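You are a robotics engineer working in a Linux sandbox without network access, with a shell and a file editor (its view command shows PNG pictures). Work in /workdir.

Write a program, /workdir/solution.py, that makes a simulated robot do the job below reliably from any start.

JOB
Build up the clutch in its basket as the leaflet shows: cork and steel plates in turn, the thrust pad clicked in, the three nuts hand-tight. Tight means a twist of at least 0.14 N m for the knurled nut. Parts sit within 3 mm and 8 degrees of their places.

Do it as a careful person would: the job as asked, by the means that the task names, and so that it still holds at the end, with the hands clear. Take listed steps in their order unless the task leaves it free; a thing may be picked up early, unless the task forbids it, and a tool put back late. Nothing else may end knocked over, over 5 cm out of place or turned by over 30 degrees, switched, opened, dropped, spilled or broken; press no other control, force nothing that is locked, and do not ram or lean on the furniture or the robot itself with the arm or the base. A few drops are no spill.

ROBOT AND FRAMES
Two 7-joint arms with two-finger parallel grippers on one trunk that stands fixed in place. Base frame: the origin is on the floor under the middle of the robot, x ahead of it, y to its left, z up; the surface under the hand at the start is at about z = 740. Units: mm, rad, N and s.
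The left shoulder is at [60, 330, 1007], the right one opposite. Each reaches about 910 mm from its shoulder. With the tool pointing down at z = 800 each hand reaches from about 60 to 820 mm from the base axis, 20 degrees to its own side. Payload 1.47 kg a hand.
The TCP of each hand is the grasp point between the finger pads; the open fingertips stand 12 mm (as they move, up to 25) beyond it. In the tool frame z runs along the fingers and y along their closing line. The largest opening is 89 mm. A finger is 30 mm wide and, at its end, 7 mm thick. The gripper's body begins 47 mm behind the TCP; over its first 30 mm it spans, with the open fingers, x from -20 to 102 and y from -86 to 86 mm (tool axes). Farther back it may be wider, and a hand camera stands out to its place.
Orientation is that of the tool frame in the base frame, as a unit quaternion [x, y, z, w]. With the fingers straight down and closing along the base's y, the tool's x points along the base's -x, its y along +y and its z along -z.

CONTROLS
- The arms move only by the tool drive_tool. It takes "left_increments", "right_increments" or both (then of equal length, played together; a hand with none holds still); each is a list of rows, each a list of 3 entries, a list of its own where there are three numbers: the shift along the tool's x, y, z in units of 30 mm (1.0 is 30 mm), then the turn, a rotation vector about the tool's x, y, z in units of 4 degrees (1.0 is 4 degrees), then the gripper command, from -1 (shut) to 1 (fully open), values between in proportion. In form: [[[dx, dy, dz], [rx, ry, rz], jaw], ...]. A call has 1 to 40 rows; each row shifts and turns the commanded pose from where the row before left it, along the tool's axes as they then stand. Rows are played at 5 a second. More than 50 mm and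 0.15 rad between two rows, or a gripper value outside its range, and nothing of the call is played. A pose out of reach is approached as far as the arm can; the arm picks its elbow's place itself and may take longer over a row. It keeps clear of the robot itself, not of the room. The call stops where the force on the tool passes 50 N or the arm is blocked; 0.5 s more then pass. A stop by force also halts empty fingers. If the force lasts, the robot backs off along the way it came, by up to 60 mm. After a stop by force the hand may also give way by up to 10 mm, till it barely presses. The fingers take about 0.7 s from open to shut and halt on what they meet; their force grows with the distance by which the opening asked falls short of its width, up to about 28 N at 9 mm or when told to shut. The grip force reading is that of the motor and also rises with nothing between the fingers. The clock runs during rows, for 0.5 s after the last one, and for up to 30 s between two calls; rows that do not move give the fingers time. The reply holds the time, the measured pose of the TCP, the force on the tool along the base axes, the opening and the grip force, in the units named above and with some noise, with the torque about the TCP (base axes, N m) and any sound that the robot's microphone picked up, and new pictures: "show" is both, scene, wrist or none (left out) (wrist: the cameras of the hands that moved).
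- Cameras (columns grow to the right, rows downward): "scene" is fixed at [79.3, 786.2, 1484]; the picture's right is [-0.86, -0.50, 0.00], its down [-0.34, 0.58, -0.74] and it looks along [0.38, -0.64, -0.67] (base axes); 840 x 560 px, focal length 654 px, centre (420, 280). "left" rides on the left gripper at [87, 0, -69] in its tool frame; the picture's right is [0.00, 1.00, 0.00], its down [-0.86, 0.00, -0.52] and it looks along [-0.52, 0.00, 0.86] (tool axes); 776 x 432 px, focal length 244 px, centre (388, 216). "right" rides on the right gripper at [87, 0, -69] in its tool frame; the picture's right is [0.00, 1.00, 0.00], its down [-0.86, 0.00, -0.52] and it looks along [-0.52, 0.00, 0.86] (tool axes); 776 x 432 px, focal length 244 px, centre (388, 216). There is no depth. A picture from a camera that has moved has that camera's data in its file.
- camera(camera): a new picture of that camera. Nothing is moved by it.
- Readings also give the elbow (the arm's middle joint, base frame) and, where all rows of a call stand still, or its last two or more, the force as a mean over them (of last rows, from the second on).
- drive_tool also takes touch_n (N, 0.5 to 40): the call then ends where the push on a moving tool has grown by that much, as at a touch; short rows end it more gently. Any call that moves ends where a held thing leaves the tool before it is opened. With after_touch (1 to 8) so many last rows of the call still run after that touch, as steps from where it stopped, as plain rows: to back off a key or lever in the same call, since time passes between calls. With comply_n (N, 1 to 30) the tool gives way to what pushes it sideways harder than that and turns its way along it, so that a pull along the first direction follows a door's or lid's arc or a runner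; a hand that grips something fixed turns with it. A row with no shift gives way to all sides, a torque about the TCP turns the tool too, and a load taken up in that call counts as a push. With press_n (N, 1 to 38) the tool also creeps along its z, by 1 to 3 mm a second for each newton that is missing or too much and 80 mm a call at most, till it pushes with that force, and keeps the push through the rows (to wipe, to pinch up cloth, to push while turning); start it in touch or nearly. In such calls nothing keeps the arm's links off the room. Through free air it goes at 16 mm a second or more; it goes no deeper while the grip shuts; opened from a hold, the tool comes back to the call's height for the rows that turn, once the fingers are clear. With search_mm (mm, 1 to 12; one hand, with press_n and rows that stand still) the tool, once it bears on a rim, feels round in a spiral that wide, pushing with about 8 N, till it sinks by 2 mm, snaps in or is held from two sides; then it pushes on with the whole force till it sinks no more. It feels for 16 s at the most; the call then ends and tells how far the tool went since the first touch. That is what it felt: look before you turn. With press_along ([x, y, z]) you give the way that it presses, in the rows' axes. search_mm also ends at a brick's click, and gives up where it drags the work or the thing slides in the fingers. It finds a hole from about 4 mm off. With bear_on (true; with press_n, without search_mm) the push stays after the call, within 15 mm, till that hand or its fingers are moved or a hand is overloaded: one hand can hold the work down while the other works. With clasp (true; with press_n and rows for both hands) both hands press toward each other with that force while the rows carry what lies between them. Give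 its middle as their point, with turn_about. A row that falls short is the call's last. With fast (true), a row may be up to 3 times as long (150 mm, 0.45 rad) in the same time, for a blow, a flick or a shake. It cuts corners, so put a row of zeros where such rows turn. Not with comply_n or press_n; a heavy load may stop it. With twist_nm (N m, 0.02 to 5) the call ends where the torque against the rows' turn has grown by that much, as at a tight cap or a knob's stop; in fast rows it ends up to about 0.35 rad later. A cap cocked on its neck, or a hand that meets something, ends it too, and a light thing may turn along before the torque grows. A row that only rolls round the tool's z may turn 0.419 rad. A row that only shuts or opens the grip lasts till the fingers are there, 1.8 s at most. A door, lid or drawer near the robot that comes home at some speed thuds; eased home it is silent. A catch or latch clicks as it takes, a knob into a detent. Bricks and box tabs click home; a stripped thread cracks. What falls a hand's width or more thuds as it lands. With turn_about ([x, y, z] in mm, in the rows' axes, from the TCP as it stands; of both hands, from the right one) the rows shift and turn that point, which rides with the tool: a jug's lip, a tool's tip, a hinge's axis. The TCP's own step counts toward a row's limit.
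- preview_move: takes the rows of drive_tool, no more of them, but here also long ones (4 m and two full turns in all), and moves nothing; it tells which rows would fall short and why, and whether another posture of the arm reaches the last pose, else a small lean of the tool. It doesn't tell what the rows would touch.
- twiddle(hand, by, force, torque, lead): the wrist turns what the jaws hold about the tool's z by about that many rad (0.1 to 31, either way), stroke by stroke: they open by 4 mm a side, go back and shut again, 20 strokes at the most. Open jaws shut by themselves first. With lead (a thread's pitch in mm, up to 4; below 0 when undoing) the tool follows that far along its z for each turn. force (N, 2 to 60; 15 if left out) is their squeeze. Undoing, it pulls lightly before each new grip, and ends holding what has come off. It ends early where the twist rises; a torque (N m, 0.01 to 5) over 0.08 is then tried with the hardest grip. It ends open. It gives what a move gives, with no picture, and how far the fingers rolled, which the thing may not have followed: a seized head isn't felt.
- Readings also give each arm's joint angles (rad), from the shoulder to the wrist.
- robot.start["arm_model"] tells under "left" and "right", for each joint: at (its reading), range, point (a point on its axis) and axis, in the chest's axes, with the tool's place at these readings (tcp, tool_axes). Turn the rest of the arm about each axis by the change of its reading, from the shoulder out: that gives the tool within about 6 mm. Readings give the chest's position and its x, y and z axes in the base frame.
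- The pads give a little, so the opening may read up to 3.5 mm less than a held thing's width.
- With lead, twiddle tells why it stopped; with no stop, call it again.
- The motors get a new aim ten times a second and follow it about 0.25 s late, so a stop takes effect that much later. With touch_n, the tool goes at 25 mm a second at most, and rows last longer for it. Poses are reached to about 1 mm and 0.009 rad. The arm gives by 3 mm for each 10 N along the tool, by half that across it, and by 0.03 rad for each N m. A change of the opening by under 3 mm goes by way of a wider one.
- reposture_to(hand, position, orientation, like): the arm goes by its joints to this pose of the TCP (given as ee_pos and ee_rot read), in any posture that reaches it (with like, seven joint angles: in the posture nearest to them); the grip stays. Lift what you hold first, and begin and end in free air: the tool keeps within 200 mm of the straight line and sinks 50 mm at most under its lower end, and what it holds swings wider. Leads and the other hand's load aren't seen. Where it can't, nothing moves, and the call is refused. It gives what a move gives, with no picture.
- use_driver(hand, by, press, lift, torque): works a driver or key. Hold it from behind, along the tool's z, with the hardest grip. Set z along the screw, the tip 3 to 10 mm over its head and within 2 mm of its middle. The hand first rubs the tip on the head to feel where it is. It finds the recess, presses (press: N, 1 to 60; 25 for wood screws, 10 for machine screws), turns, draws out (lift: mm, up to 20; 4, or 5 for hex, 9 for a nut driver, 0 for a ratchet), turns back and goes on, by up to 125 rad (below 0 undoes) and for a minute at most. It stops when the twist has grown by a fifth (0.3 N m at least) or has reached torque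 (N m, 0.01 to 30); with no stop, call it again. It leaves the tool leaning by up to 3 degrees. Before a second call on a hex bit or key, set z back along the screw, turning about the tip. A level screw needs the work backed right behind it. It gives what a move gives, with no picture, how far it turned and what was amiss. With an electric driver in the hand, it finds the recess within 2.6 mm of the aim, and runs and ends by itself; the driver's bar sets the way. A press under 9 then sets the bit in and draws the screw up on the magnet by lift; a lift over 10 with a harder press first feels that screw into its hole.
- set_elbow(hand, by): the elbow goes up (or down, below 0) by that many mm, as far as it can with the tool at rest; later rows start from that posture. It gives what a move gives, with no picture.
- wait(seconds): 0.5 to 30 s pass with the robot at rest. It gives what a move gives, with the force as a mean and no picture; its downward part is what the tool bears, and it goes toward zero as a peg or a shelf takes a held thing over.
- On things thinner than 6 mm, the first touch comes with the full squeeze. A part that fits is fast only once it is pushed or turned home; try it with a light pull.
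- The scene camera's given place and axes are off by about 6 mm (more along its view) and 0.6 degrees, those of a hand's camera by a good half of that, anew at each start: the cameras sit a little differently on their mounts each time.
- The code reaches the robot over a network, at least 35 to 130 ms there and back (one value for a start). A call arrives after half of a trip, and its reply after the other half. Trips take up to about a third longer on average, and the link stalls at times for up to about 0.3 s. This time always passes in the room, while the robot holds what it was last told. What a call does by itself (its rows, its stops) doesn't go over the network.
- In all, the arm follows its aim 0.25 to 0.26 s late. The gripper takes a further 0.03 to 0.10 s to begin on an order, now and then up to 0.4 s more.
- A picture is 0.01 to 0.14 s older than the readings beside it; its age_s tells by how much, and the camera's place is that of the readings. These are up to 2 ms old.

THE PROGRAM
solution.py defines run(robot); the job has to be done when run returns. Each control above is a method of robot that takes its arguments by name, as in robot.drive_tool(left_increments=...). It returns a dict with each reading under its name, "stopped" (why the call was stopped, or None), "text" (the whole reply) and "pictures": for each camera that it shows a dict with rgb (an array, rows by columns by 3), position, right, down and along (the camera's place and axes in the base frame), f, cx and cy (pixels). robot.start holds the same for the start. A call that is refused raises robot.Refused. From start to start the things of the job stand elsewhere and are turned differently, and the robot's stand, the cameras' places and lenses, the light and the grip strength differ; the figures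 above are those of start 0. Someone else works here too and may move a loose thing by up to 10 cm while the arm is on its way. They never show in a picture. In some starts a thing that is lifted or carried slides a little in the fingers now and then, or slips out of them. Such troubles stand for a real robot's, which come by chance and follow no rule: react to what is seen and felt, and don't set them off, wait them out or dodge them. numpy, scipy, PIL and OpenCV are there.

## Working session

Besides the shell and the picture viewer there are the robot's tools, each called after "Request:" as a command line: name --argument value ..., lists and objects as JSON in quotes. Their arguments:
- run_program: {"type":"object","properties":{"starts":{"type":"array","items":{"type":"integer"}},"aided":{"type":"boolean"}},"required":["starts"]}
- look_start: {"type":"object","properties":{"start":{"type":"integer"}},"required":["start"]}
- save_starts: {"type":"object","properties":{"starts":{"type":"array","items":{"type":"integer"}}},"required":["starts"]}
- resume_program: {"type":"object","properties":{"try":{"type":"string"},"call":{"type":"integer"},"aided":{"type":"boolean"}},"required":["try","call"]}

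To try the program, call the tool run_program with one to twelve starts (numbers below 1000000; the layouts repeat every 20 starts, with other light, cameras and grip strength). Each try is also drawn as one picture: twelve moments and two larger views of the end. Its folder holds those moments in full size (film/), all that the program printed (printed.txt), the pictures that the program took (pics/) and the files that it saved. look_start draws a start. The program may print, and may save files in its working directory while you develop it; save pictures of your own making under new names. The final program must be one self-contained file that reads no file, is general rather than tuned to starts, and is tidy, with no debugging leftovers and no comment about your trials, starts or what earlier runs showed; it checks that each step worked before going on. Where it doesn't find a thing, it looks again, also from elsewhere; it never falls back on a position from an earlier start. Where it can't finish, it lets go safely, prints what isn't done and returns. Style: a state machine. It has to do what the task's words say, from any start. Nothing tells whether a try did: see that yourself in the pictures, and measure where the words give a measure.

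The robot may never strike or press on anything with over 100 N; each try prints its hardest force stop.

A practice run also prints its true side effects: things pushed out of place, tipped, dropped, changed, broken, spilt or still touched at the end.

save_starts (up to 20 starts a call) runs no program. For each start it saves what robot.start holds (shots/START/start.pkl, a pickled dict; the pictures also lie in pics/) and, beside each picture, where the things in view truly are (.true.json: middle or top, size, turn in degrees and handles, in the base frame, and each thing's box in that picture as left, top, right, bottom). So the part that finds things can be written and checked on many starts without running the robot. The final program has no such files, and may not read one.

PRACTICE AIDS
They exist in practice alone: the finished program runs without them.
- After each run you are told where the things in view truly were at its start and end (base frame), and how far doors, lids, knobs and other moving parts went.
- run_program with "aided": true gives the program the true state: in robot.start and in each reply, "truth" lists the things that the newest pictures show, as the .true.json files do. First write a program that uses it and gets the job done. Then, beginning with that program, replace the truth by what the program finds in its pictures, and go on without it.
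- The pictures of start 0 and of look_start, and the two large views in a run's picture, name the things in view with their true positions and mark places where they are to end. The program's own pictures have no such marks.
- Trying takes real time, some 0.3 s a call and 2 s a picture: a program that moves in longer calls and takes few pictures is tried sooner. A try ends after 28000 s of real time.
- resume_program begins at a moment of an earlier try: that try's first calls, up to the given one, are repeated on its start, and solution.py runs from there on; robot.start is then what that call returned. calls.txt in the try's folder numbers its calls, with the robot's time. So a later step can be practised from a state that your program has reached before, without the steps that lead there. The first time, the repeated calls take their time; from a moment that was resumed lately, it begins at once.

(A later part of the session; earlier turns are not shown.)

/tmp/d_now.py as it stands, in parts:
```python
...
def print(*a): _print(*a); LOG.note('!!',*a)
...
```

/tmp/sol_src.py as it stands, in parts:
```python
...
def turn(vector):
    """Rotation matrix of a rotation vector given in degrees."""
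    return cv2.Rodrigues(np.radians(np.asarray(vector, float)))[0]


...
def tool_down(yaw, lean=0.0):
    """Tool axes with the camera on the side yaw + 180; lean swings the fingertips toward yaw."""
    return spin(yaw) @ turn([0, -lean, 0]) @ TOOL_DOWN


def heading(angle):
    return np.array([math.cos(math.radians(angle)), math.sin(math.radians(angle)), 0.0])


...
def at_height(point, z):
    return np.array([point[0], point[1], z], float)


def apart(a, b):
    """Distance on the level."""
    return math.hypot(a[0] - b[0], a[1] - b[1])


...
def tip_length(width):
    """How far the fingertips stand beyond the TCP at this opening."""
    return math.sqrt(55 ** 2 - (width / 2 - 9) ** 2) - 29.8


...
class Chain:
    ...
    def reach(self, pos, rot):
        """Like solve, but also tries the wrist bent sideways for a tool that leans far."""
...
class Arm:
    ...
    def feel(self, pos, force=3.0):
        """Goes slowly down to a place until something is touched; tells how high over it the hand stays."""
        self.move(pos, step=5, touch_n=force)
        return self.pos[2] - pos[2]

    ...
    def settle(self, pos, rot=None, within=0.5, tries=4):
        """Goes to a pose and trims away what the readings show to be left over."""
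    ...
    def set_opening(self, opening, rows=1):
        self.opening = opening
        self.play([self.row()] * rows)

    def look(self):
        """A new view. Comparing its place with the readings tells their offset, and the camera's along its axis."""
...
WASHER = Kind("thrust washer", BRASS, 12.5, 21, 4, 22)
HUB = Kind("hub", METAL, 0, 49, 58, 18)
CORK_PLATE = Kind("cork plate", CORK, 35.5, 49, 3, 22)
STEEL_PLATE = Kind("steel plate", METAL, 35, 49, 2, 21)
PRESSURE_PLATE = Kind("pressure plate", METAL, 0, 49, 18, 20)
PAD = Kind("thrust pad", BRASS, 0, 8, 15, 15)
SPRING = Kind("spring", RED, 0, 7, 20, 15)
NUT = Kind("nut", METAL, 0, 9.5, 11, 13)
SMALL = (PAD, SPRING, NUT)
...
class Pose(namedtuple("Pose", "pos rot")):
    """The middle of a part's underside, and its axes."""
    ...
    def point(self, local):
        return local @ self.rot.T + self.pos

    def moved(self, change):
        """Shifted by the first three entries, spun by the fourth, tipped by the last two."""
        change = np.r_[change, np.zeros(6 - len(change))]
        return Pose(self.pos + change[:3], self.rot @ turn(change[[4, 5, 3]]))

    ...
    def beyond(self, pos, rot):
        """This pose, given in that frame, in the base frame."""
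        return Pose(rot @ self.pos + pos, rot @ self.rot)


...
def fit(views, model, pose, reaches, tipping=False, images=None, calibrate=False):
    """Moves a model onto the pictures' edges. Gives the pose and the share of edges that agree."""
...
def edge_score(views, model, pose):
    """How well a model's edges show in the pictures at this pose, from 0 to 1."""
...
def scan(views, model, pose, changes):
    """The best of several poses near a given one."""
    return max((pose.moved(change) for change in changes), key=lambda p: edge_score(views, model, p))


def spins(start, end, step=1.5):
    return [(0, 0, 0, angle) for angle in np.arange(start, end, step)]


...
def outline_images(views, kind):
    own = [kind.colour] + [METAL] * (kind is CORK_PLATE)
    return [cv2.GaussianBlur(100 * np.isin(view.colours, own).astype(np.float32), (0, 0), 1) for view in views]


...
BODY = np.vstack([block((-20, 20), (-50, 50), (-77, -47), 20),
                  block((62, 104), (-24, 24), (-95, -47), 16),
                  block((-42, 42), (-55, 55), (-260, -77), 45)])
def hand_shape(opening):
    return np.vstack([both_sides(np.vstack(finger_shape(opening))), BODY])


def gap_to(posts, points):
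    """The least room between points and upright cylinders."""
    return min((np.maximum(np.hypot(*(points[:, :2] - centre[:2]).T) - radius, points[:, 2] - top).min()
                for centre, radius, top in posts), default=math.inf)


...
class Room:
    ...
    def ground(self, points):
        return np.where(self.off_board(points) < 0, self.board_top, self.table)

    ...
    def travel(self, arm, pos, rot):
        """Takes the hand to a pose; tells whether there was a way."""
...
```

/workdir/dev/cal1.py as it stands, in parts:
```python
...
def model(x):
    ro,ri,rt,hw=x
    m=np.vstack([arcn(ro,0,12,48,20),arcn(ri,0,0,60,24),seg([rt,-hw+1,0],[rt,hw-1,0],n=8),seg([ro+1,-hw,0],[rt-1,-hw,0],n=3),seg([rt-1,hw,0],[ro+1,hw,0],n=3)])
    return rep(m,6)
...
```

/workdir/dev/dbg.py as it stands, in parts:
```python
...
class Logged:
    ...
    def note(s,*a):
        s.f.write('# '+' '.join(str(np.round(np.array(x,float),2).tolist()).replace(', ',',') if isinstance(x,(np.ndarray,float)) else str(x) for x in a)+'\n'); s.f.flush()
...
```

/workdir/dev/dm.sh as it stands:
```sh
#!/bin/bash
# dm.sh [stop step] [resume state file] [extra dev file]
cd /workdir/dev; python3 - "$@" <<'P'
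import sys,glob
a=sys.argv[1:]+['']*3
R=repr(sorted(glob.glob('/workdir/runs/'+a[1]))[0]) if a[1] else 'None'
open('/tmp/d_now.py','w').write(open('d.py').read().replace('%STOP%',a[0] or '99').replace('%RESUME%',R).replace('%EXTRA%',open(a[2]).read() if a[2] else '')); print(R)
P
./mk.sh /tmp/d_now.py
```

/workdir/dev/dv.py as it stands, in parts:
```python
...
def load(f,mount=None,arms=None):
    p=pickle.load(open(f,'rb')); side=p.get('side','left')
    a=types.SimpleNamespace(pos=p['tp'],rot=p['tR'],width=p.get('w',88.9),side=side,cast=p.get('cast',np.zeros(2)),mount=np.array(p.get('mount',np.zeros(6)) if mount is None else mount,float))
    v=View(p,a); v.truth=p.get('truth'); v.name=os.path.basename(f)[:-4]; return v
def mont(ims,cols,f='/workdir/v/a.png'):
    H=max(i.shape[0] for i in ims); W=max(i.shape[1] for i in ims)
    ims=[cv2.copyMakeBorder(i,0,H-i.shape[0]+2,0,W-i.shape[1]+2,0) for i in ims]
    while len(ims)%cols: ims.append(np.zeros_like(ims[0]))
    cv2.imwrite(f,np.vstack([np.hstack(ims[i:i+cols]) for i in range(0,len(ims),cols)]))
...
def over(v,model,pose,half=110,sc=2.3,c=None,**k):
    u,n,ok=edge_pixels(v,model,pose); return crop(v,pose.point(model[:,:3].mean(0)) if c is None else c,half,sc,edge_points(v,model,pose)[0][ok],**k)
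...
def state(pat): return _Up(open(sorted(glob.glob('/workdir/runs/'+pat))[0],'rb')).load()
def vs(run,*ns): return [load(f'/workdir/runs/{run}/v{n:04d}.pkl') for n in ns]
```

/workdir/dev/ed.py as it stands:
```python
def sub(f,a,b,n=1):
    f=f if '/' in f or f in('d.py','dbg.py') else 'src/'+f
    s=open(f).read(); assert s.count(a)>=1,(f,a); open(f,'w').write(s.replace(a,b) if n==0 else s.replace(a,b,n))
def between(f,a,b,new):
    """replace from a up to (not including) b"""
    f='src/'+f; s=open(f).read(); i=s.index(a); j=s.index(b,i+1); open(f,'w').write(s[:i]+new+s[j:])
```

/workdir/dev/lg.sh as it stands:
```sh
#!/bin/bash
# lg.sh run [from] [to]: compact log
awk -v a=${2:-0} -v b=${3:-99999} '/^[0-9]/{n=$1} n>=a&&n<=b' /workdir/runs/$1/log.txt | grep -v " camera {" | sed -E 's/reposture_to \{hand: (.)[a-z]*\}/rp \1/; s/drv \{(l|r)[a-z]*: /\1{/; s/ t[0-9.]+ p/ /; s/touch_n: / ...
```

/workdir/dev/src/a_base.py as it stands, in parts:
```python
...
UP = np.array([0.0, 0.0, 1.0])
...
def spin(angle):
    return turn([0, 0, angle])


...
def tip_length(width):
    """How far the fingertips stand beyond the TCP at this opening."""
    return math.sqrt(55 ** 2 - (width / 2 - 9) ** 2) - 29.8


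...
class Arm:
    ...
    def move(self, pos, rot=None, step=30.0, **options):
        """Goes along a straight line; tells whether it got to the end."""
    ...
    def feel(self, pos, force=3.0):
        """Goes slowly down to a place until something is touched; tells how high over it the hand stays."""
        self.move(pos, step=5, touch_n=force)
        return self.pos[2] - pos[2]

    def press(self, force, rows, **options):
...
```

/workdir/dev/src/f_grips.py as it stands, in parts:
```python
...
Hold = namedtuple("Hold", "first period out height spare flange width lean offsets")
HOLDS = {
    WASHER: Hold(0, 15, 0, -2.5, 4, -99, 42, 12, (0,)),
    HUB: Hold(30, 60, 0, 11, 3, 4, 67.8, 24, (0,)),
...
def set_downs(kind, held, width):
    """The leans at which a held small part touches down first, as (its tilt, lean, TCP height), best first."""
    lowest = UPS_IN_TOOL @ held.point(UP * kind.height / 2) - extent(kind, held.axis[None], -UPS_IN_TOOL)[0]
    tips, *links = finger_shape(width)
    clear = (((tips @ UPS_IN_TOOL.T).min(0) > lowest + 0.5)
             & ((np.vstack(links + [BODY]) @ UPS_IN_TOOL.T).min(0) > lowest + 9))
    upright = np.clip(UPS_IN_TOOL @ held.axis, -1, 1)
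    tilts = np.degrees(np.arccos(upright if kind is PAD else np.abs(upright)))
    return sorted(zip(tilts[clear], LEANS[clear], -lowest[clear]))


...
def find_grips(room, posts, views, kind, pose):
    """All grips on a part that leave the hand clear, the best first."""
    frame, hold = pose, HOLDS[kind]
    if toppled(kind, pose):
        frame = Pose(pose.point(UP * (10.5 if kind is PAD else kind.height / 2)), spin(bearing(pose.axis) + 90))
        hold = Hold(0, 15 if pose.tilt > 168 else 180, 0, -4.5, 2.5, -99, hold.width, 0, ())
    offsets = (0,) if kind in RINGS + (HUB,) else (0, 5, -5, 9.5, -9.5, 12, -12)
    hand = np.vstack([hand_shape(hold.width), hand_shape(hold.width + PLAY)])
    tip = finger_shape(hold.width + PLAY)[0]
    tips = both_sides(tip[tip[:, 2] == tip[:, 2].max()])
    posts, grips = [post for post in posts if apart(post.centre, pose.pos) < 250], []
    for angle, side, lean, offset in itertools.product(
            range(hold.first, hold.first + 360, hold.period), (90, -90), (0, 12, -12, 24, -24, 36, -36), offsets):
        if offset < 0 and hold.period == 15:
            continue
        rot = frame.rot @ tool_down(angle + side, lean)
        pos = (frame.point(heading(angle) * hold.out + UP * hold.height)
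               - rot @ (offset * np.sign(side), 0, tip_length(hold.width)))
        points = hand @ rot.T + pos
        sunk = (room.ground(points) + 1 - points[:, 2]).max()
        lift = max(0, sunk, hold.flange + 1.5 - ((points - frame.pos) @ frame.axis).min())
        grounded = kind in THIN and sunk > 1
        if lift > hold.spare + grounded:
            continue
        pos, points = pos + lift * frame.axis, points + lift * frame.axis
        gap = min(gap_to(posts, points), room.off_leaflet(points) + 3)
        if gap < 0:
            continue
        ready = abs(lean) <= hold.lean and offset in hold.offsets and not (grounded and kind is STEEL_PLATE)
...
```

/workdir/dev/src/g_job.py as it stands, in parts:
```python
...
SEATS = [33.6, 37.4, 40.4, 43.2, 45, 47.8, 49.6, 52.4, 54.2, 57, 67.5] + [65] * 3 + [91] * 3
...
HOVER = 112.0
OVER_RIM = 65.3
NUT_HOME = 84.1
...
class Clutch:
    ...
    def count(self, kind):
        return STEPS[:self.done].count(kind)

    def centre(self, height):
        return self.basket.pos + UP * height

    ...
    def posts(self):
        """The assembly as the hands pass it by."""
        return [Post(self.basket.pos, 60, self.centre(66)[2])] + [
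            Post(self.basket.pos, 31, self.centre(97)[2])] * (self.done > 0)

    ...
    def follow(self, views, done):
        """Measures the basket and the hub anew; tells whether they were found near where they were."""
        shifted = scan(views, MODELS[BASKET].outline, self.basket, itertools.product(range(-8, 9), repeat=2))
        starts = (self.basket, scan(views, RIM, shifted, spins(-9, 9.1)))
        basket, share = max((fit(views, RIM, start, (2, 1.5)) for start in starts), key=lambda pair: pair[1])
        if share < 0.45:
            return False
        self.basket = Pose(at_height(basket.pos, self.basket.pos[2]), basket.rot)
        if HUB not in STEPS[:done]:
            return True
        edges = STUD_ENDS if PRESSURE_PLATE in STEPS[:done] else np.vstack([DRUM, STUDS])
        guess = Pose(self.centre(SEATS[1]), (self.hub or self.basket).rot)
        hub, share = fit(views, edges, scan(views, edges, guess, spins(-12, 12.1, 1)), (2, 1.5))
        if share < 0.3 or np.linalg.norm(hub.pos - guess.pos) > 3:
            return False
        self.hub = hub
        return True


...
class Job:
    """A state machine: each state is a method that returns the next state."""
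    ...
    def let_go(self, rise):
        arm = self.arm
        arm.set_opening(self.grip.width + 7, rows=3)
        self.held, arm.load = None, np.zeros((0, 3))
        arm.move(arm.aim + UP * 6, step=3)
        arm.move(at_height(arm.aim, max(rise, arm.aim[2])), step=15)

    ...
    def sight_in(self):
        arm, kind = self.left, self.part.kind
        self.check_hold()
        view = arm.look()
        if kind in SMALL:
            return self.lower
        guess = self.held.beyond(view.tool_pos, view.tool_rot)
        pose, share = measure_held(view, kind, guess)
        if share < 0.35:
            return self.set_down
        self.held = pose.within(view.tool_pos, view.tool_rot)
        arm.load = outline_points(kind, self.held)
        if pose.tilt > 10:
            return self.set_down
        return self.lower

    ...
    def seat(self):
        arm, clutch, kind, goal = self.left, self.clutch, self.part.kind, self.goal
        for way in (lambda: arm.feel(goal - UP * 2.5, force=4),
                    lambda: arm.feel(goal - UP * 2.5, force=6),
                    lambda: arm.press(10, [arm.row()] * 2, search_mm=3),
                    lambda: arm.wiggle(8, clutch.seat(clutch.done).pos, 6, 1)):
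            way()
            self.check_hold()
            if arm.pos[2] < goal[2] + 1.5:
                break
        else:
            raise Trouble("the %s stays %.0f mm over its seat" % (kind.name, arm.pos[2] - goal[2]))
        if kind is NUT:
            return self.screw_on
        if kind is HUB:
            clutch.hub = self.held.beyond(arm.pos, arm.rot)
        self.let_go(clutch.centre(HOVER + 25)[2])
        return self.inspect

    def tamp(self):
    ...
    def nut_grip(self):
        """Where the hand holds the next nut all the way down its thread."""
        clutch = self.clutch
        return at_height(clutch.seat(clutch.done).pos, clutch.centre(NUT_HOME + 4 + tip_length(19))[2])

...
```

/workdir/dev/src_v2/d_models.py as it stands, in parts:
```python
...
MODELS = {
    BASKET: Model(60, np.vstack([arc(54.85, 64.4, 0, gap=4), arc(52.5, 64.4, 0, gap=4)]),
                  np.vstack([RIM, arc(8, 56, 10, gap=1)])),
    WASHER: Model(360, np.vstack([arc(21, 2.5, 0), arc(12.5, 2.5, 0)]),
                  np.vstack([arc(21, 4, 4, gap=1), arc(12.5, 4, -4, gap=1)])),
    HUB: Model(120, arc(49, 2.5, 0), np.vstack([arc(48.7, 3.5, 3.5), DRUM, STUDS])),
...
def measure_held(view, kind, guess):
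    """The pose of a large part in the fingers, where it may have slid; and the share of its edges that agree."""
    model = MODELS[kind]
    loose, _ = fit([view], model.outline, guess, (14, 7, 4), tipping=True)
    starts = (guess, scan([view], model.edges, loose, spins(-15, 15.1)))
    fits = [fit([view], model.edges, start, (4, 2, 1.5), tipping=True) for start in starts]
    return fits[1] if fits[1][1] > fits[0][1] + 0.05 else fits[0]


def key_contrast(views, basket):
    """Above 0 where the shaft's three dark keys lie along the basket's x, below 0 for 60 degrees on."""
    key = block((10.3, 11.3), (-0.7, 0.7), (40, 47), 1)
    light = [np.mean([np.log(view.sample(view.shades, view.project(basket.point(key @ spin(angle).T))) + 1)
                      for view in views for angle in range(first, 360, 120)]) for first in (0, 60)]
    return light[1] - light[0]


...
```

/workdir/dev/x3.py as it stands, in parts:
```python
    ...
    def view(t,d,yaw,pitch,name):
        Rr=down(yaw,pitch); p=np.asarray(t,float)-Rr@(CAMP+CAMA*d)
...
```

View /workdir/v/a.png

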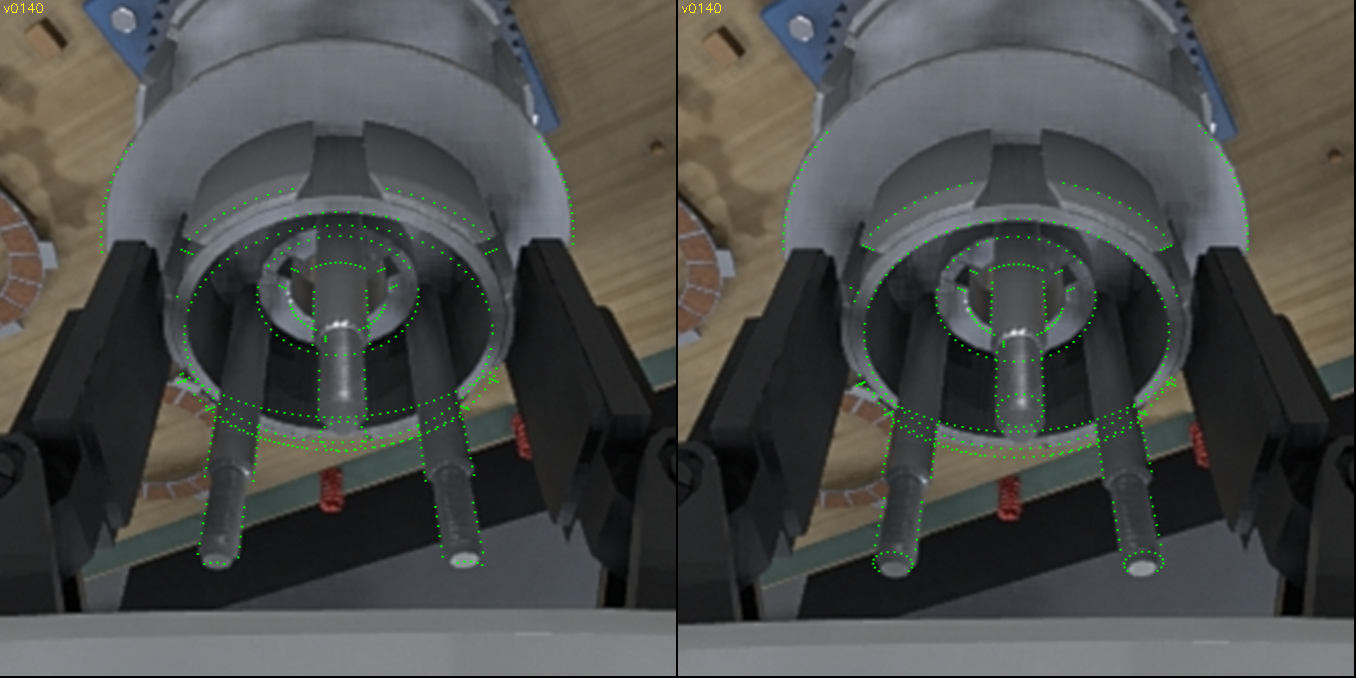

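```bash
cd /workdir/dev; python3 - <<'P'
from ed import *
sub('a_base.py','** 2) - 29.8','** 2) - 29.1')
sub('a_base.py','''        """Goes slowly down to a place until something is touched; tells how high over it the hand stays."""
        self.move(pos, step=5, touch_n=force)
        return self.pos[2] - pos[2]
''','''        """Goes slowly down to a place until something is touched; tells how high over it that was."""
        return 0.0 if self.move(pos, step=5, touch_n=force) else self.pos[2] - pos[2]
''')
between('f_grips.py','    WASHER: Hold','}\nRINGS','''    WASHER: Hold(0, 15, 0, -3, 4, -99, 42, 12, (0,)),
    HUB: Hold(30, 60, 0, 10.5, 3, 4, 67.8, 24, (0,)),
    CORK_PLATE: Hold(0, 60, 43.6, -3.7, 4.2, -99, 22.8, 12, (0,)),
    STEEL_PLATE: Hold(0, 60, 40.3, -3.7, 4.2, -99, 17.3, 12, (0,)),
    PRESSURE_PLATE: Hold(-30, 120, 0, 9, 4, 8, 16.8, 0, (9.5,)),
    PAD: Hold(0, 15, 0, 7.5, 2, -99, 16, 0, (9.5,)),
    SPRING: Hold(0, 15, 0, 10.5, 3, -99, 14, 0, (5, 0, 9.5)),
    NUT: Hold(0, 15, 0, 5.5, 1, -99, 19, 0, (0,)),
''')
sub('f_grips.py','0, -4.5, 2.5, -99','0, -5, 2.5, -99')
sub('f_grips.py','room.ground(points) + 1 - points','room.ground(points) + 0.5 - points')
sub('f_grips.py','hold.flange + 1.5 -','hold.flange + 1 -')
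sub('f_grips.py','.min(0) > lowest + 0.5)','.min(0) > lowest)')
sub('g_job.py','OVER_RIM = 65.3','OVER_RIM = 65.2')
sub('g_job.py','NUT_HOME + 4 + tip','NUT_HOME + 3.5 + tip')
sub('g_job.py','''            clutch.hub = self.held.beyond(arm.pos, arm.rot)
        self.let_go(clutch.centre(HOVER + 25)[2])
        return self.inspect
''','''            clutch.hub = Pose(clutch.centre(SEATS[1]), spin(self.held.beyond(arm.pos, arm.rot).yaw))
        self.let_go(clutch.centre(HOVER + 25)[2])
        return self.tamp if kind in (HUB, PRESSURE_PLATE) else self.inspect
''')
between('d_models.py','    starts = (guess, scan','\n\ndef key_contrast','''    slid = [guess.moved(view.tool_rot @ shift) for shift in ((0, 0, 2.5), (0, 0, -2.5), (2.5, 0, 0), (-2.5, 0, 0))]
    starts = [guess, scan([view], model.edges, loose, spins(-15, 15.1))] + slid
    plain, *others = [fit([view], model.edges, start, (4, 2, 1.5), tipping=True) for start in starts]
    best = max(others, key=lambda pair: pair[1])
    return best if best[1] > plain[1] + 0.04 else plain
''')
P
cat > t4.py <<'P'
from dv import *
import re
from multiprocessing import Pool
def one(f):
    n=int(f.split('/st')[-1][:4]); run=f.split('/')[-2]; j=state(f.split('runs/')[1]); kind=j.part.kind
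    if kind in SMALL: return
    v,=vs(run,n+1); p=pickle.load(open(f'/workdir/runs/{run}/v{n+1:04d}.pkl','rb')); v.tool_pos=p['tp']
    g=j.held.beyond(v.tool_pos,v.tool_rot); t=time.time(); ps,sh=measure_held(v,kind,g); t=time.time()-t
    p0,s0=fit([v],MODELS[kind].edges,g,(4,2,1.5),tipping=True)
    T=[x for x in (v.truth or []) if kind.name in x['name']]
    if not T: return
    T=min(T,key=lambda x:np.linalg.norm(np.array(x['centre'])-ps.pos)); e=ps.point(UP*kind.height/2)-T['centre']
    if np.abs(e).max()>1.3 or abs(ps.tilt-T['tilt'])>1.3 or sh>s0+0.01: return '%s %d %s err %s tilt %.1f/%s share %.2f (plain %.2f tilt %.1f) %.1fs'%(run,n,kind.name,e.round(1),ps.tilt,T['tilt'],sh,s0,p0.tilt,t)
    return 'ok'
R=[r for r in Pool(6).map(one,sorted(glob.glob('/workdir/runs/02[12]_*/st*_sight_in.pk'))) if r]
print(R.count('ok'),len(R)); print('\n'.join(r for r in R if r!='ok'))
P
nproc; python3 t4.py
```

```text
2
88 116
021_start20 175 cork plate err [ 0.4 -1.   0.5] tilt 0.4/0 share 0.82 (plain 0.78 tilt 0.4) 0.3s
021_start22 184 cork plate err [ 1.6 -0.7  0.1] tilt 0.9/1 share 0.80 (plain 0.80 tilt 0.9) 0.2s
021_start22 260 cork plate err [ 1.2 -0.6  0.3] tilt 0.4/0 share 0.78 (plain 0.71 tilt 0.3) 0.3s
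021_start22 440 cork plate err [ 1.4 -1.2 -0.3] tilt 0.5/0 share 0.77 (plain 0.70 tilt 0.5) 0.3s
021_start24 101 thrust washer err [-1.5  0.5 -1.8] tilt 0.9/0 share 0.89 (plain 0.89 tilt 0.9) 0.4s
021_start24 189 cork plate err [ 1.7 -0.7 -0.6] tilt 0.3/0 share 0.78 (plain 0.78 tilt 0.3) 0.3s
021_start24 359 cork plate err [ 0.8 -0.5 -0.4] tilt 0.8/0 share 0.78 (plain 0.72 tilt 1.0) 0.3s
021_start24 441 cork plate err [ 1.4 -0.7  0.7] tilt 0.7/0 share 0.74 (plain 0.74 tilt 0.7) 0.4s
021_start25 305 steel plate err [-1.3 -0.4  0.4] tilt 0.1/0 share 0.79 (plain 0.79 tilt 0.1) 0.3s
021_start27 177 cork plate err [ 0.1 -0.6 -1. ] tilt 0.4/0 share 0.79 (plain 0.74 tilt 0.6) 0.4s
021_start27 436 cork plate err [ 0.1 -1.5 -1. ] tilt 0.4/0 share 0.76 (plain 0.76 tilt 0.4) 0.3s
021_start28 225 cork plate err [0.4 0.5 0.3] tilt 0.4/0 share 0.83 (plain 0.76 tilt 0.3) 0.3s
021_start30 259 cork plate err [-0.6  0.8  0.1] tilt 0.4/0 share 0.79 (plain 0.71 tilt 0.3) 0.3s
021_start30 475 cork plate err [ 0.7 -1.6 -0.3] tilt 0.6/1 share 0.74 (plain 0.74 tilt 0.6) 0.3s
021_start31 175 cork plate err [0.9 0.1 0.1] tilt 0.3/0 share 0.80 (plain 0.75 tilt 0.3) 0.3s
021_start31 491 pressure plate err [-1.1  0.3  0.7] tilt 0.7/0 share 0.89 (plain 0.74 tilt 0.6) 0.3s
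021_start35 182 cork plate err [ 1.6 -1.4 -0.1] tilt 0.4/0 share 0.77 (plain 0.77 tilt 0.4) 0.3s
021_start35 219 steel plate err [-0.6 -0.5 -0.2] tilt 3.0/3 share 0.97 (plain 0.59 tilt 2.6) 0.2s
021_start35 332 cork plate err [ 1.7 -0.7 -0.1] tilt 0.4/0 share 0.81 (plain 0.81 tilt 0.4) 0.3s
021_start35 432 cork plate err [ 1.4 -0.8  0.5] tilt 0.3/0 share 0.75 (plain 0.75 tilt 0.3) 0.3s
021_start36 162 thrust washer err [-1.8  0.3 -1.2] tilt 1.5/0 share 0.97 (plain 0.97 tilt 1.5) 0.3s
021_start39 102 thrust washer err [-1.9  0.7 -0.3] tilt 0.7/1 share 0.99 (plain 0.99 tilt 0.7) 0.3s
021_start39 187 cork plate err [ 0.5 -0.  -0.4] tilt 0.4/0 share 0.83 (plain 0.75 tilt 0.4) 0.3s
021_start39 348 cork plate err [-1.8  2.5  5.5] tilt 0.2/6 share 0.35 (plain 0.26 tilt 0.5) 0.2s
022_start53 139 hub err [ 0.1 -0.8 -0.2] tilt 0.3/0 share 0.66 (plain 0.36 tilt 0.7) 0.3s
022_start66 100 thrust washer err [-1.3  0.1 -1.1] tilt 0.4/0 share 0.95 (plain 0.95 tilt 0.4) 0.1s
022_start73 103 thrust washer err [-1.4 -0.5  0.5] tilt 0.1/1 share 0.96 (plain 0.96 tilt 0.1) 0.1s
022_start85 140 hub err [-0.2  0.5  0.3] tilt 0.5/1 share 0.72 (plain 0.67 tilt 0.9) 0.3s
```

```bash
cd /workdir/dev; W=160 ./lg.sh 021_start39 340 372 | grep -v " rp "; python3 - <<'P'
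from dv import *
run='021_start39'; n=348
j=state(f'{run}/st{n:04d}_sight_in.pk')
v,=vs(run,n+1); p=pickle.load(open(f'/workdir/runs/{run}/v{n+1:04d}.pkl','rb')); v.tool_pos=p['tp']
g=j.held.beyond(v.tool_pos,v.tool_rot); m=MODELS[CORK_PLATE]
print([t for t in v.truth if 'cork' in t['name'] and t['centre'][2]>830], g.pos)
piv=v.tool_pos+v.tool_rot[:,2]*20
for ax in ((0,6,0),(0,-6,0),(6,0,0),(-6,0,0)):
    R=turn(v.tool_rot@ax); s=Pose(piv+R@(g.pos-piv),R@g.rot); ps,sh=fit([v],m.edges,s,(4,2,1.5),tipping=True); print(ax,ps.pos,ps.tilt,sh)
l,sh=fit([v],m.outline,g,(14,7,4),tipping=True); print(l.pos,l.tilt)
l2,sh=fit([v],m.outline,g,(14,7,4),True,outline_images([v],CORK_PLATE)); print(l2.pos,l2.tilt)
mont([over(v,m.edges,g,200,1.7),over(v,m.edges,l,200,1.7)],2)
P
```

```text
340 l{1} [471.6,400.1,781.3] [-91.0,0.2,0.0] f[0.6,-0.2,-0.4] w35.8
341 l{1} [472.1,400.3,782.4] [-91.0,0.2,0.0] f[0.9,0.3,0.3] w35.8
342 l{1} [471.5,401.4,781.2] [-91.0,0.2,0.0] f[0.6,-0.3,-1.2] w35.8
343 l{2} [471.4,401.3,781.3] [-91.0,0.1,0.1] f[-0.9,0.5,0.0] w22.5
# grasp-pic
345 l{2} [471.2,401.1,789.8] [-91.0,0.2,0.0] f[-0.6,-0.2,0.0] w22.9
346 l{3} [470.5,403.5,822.0] [-91.0,0.2,0.0] f[-0.4,0.9,0.0] w22.9
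# == carry step 6 
347 l{2} [470.1,402.1,858.5] [-91.0,0.2,0.0] f[-0.2,1.0,-1.2] w22.9
# == sight_in step 6 
# measure_held cork plate [1.22,-0.19,-0.52] [-0.01,0.69,0.47] 0.26
# == set_down step 6 
350 l{1} [538.6,89.9,889.1] [118.7,-0.1,0.3] f[-0.5,0.2,0.5] w22.9
352 l{3} [321.4,-118.7,810.3] [-90.0,0.0,0.2] f[0.2,0.4,-0.3] w22.9
# == put step 6 
353 l{7,T2} [321.6,-118.2,786.2] [-90.0,0.1,0.1] f[1.1,-0.7,-0.3] w22.9 | stopped in row 7 (left hand): TOUCH
354 l{3} [321.6,-118.3,786.3] [-90.0,0.1,0.1] f[0.5,-1.2,0.2] w29.6
355 l{2} [321.3,-117.3,792.2] [-90.0,0.0,0.2] f[-0.6,0.0,0.2] w29.6
356 l{3} [321.4,-118.9,827.3] [-90.0,0.1,0.1] f[0.4,0.2,-0.6] w29.6
# == examine step 6 
357 l{1} [321.5,-119.1,827.6] [-90.0,0.0,0.2] f[-0.1,0.1,-1.2] w88.6
# measure_large cork plate [365.1, -118.1, 759.5] yaw 0.4 tilt 0.0 0.67
# == approach step 6 
# == grasp step 6 cost 0.1 ready True grounded False
366 l{1} [321.6,-118.8,812.3] [-89.6,0.0,0.2] f[0.2,-0.4,0.6] w35.4
367 l{5,T3.0} [323.1,-117.5,790.6] [-89.6,0.2,0.0] f[0.5,-0.1,0.2] w35.4
368 l{1} [323.0,-117.6,790.9] [-89.6,0.0,0.2] f[0.1,-0.1,0.3] w35.4
369 l{2,T3.0} [321.6,-118.4,782.7] [-89.7,0.2,0.0] f[-1.0,-0.3,-0.1] w35.4
370 l{1} [321.8,-118.3,782.9] [-89.6,0.0,0.2] f[0.1,-0.4,0.1] w35.4
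371 l{2} [321.8,-118.3,782.9] [-89.6,0.0,0.0] f[-0.1,-0.7,0.0] w22.6
# grasp-pic
[{'name': 'cork plate', 'centre': [500.0, 68.0, 859.0], 'size': [111.0, 103.0, 3.0], 'yaw': 149.0, 'tilt': 6, 'foot_top_z': [851.0, 868.0]}] [499.66  68.54 864.57]
(0, 6, 0) [500.    67.03 864.93] 6.295721311629837 0.3
(0, -6, 0) [500.79  67.43 866.19] 7.481618493244536 0.25906735751295334
(6, 0, 0) [499.28  67.61 858.42] 6.880948955698374 0.6476683937823834
(-6, 0, 0) [498.82  69.86 866.6 ] 7.126353099761042 0.22857142857142856
[558.57  23.91 929.  ] 1.1583669605166234
[560.53  22.18 932.37] 1.2682870826166266
```

View /workdir/v/a.png

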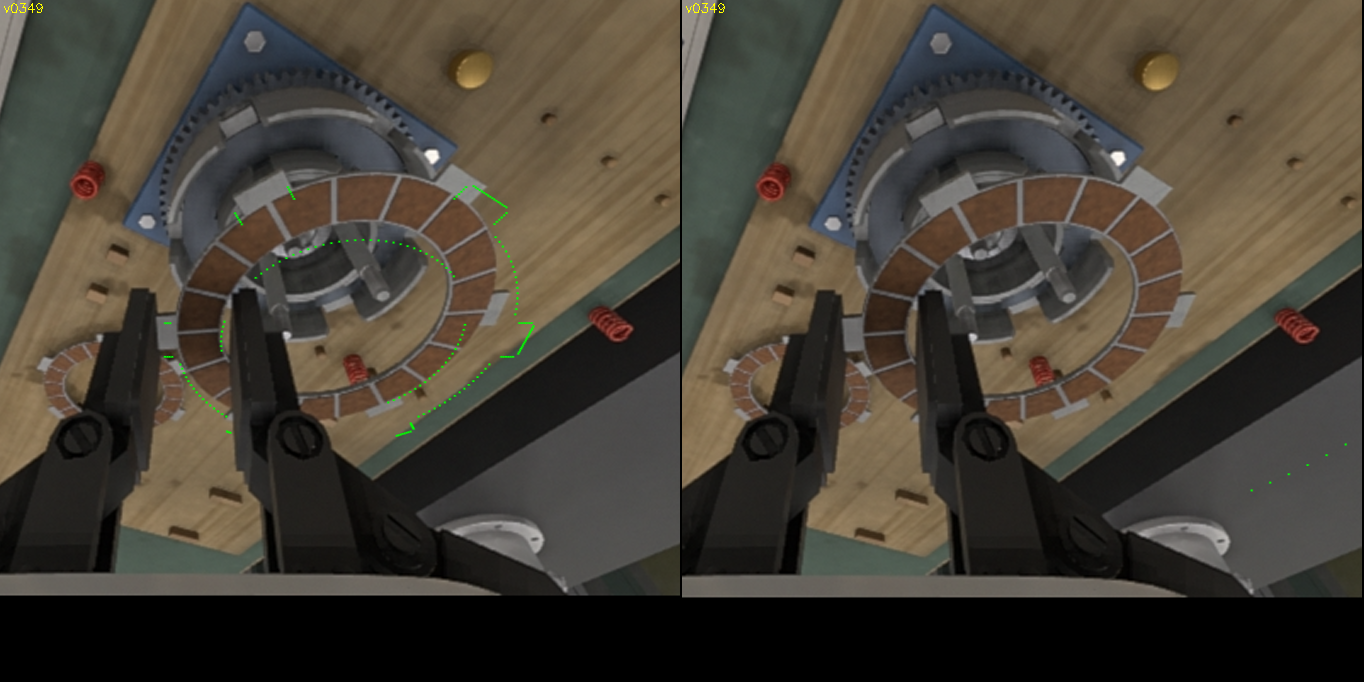

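```bash
cd /workdir/dev; python3 - <<'P'
from ed import *
between('d_models.py','    slid = [guess.moved','    plain, *others','''    pivot = view.tool_pos + 22 * view.tool_rot[:, 2]
    starts = [guess, scan([view], model.edges, loose, spins(-15, 15.1))]
    for way, sign in itertools.product(view.tool_rot.T, (1, -1)):
        tipped = turn(5 * sign * way)
        starts += [guess.moved(2.5 * sign * way), Pose(pivot + tipped @ (guess.pos - pivot), tipped @ guess.rot)]
''')
sub('g_job.py','        if share < 0.35:\n            return self.set_down','        if share < 0.45:\n            return self.set_down')
P
python3 t4.py | grep -v "cork plate err\|washer"; python3 t4.py | awk '$0~/share 0\.[0-5]/'
cat > xb.py <<'P'
if START in (125,126):
    TMAX=1000
    _ch=Job.choose; _carry=Job.carry; _fs=Job.free_spots; _grasp=Job.grasp; N={'n':0}
    VAR=[('in',0,0,89),('in',0,0,54),('in',30,0,89),('in',0,3,57),('in',30,3,54),('lean',-20,0,0),('lean',-45,0,0),('lean',-62,0,0),('lean',-45,2,14),('lean',-8,2,0),('lean',-70,1,0)]
    if START==126: VAR=VAR[5:]+VAR[:5]
    def choose(self):
        if self.clutch.done==2: self.clutch.done=3
        if N.get('pos') is not None:
            self.part=min((p for p in self.room.parts if p.kind is STEEL_PLATE),key=lambda p:apart(p.pos,N['pos'])); return self.examine
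        return _ch(self)
    def carry(self):
        return self.set_down if self.part.kind is STEEL_PLATE else _carry(self)
    def free_spots(self):
        if self.part.kind is STEEL_PLATE:
            s=[s.pos for s in self.stands if s.kind is HUB]; N['pos']=s[0]; return s
        return _fs(self)
    def grasp(self):
        arm,grip,kind,room=self.arm,self.grip,self.part.kind,self.room
        if not (kind is STEEL_PLATE and grip.grounded): return _grasp(self)
        if N['n']>=len(VAR): return None
        name,a,d,w=VAR[N['n']]; N['n']+=1; P0=self.pose
        w0=36 if name=='in' else 30
        arm.set_opening(w0)
        for ang,side in itertools.product(range(0,360,60),(90,-90)):
            if name=='in':
                rot=P0.rot@tool_down(ang+a+side); pos=P0.pos+UP*tip_length(w0)
            else:
                rot=P0.rot@tool_down(ang+side,a); c=min((np.array([x,0,tip_length(w0)]) for x in (15,-15)),key=lambda c:(rot@c)[2])
                pos=P0.point(heading(ang)*40.3)-rot@c
            pts=hand_shape(w0)@rot.T+pos
            if gap_to(room.posts(self.part),pts)>3 and (BODY@rot.T+pos)[:,2].min()>room.board_top+10 and arm.chain.reach(pos,rot) is not None and room.travel(arm,pos+UP*40,rot): break
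        else:
            LOG.note('VAR',name,a,'no way'); return self.choose
        arm.feel(pos+UP*8); arm.settle(pos+UP*8,within=0.7); arm.feel(pos+UP*1); arm.settle(pos+UP*1,within=0.7,tries=2)
        arm.feel(pos-UP*4,force=2); z0=arm.pos[2]
        if d: arm.move(arm.aim-UP*d,step=2)
        arm.set_opening(w,rows=4)
        wa=arm.width; z1=arm.pos[2]
        arm.move(at_height(arm.aim,z0+3),step=2); w1=arm.width
        arm.move(at_height(arm.aim,z0+14),step=4); w2=arm.width
        v=arm.look()
        T=[t for t in (LOG.truth or []) if 'steel' in t['name']]; t=min(T,key=lambda t:apart(t['centre'],P0.pos)) if T else None
        LOG.note('VAR',name,a,d,w,'z',pos[2],z0,z1,'w',wa,w1,w2,t and (t['centre'],t['tilt']))
        arm.feel(at_height(arm.aim,z0+3),force=2)
        arm.set_opening(w0,rows=3); arm.move(arm.aim+UP*50,step=10)
        return self.choose
    Job.carry=carry; Job.free_spots=free_spots; Job.choose=choose; Job.grasp=grasp
P
python3 - <<'P'
from ed import *
sub('d.py',"import re\n","""_tamp=Job.tamp
import re
""")
P
sed -i 's/^_tamp=Job.tamp$//' d.py; ./dm.sh 99 '' xb.py
```

```text
86 116
021_start25 305 steel plate err [-1.1 -0.5  0.6] tilt 0.1/0 share 0.85 (plain 0.79 tilt 0.1) 0.5s
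021_start30 329 steel plate err [ 0.  -0.8  0.1] tilt 0.6/0 share 0.85 (plain 0.80 tilt 0.6) 0.6s
021_start31 491 pressure plate err [-1.1  0.3  0.7] tilt 0.7/0 share 0.89 (plain 0.74 tilt 0.6) 0.5s
021_start35 219 steel plate err [-0.6 -0.5 -0.2] tilt 3.0/3 share 0.97 (plain 0.59 tilt 2.6) 0.6s
022_start53 139 hub err [ 0.1 -0.8 -0.2] tilt 0.3/0 share 0.66 (plain 0.36 tilt 0.7) 0.7s
022_start85 140 hub err [-0.2  0.5  0.3] tilt 0.5/1 share 0.72 (plain 0.67 tilt 0.9) 0.6s
021_start39 348 cork plate err [-1.8  2.5  5.5] tilt 0.2/6 share 0.35 (plain 0.26 tilt 0.5) 0.3s
None
```

```bash
cd /workdir/dev; python3 - <<'P'
from ed import *
between('d_models.py','    for way, sign in itertools.product(view.tool_rot.T','    plain, *others','''    for way in view.tool_rot.T:
        tipped = [Pose(pivot + rot @ (guess.pos - pivot), rot @ guess.rot)
                  for rot in (turn(angle * way) for angle in range(-14, 15))]
        starts += [max(tipped, key=lambda pose: edge_score([view], model.edges, pose)),
                   guess.moved(2.5 * way), guess.moved(-2.5 * way)]
''')
P
python3 t4.py > /tmp/t4.txt; head -1 /tmp/t4.txt; grep -v "cork plate err\|washer" /tmp/t4.txt; grep "start39 348\|share 0\.[0-5]" /tmp/t4.txt; ./dm.sh 99 '' xb.py
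```

```text
86 116
86 116
021_start25 305 steel plate err [-1.1 -0.5  0.6] tilt 0.1/0 share 0.85 (plain 0.79 tilt 0.1) 0.4s
021_start30 329 steel plate err [ 0.  -0.8  0.1] tilt 0.6/0 share 0.85 (plain 0.80 tilt 0.6) 0.5s
021_start31 491 pressure plate err [-1.1  0.3  0.7] tilt 0.7/0 share 0.89 (plain 0.74 tilt 0.6) 0.5s
021_start35 219 steel plate err [-0.6 -0.5 -0.2] tilt 3.0/3 share 0.97 (plain 0.59 tilt 2.6) 0.5s
022_start53 139 hub err [ 0.1 -0.8 -0.2] tilt 0.3/0 share 0.66 (plain 0.36 tilt 0.7) 0.7s
022_start85 140 hub err [-0.2  0.5  0.3] tilt 0.5/1 share 0.72 (plain 0.67 tilt 0.9) 0.5s
021_start39 348 cork plate err [ 0.1 -0.5  0.5] tilt 5.7/6 share 0.71 (plain 0.26 tilt 0.5) 0.4s
None
```

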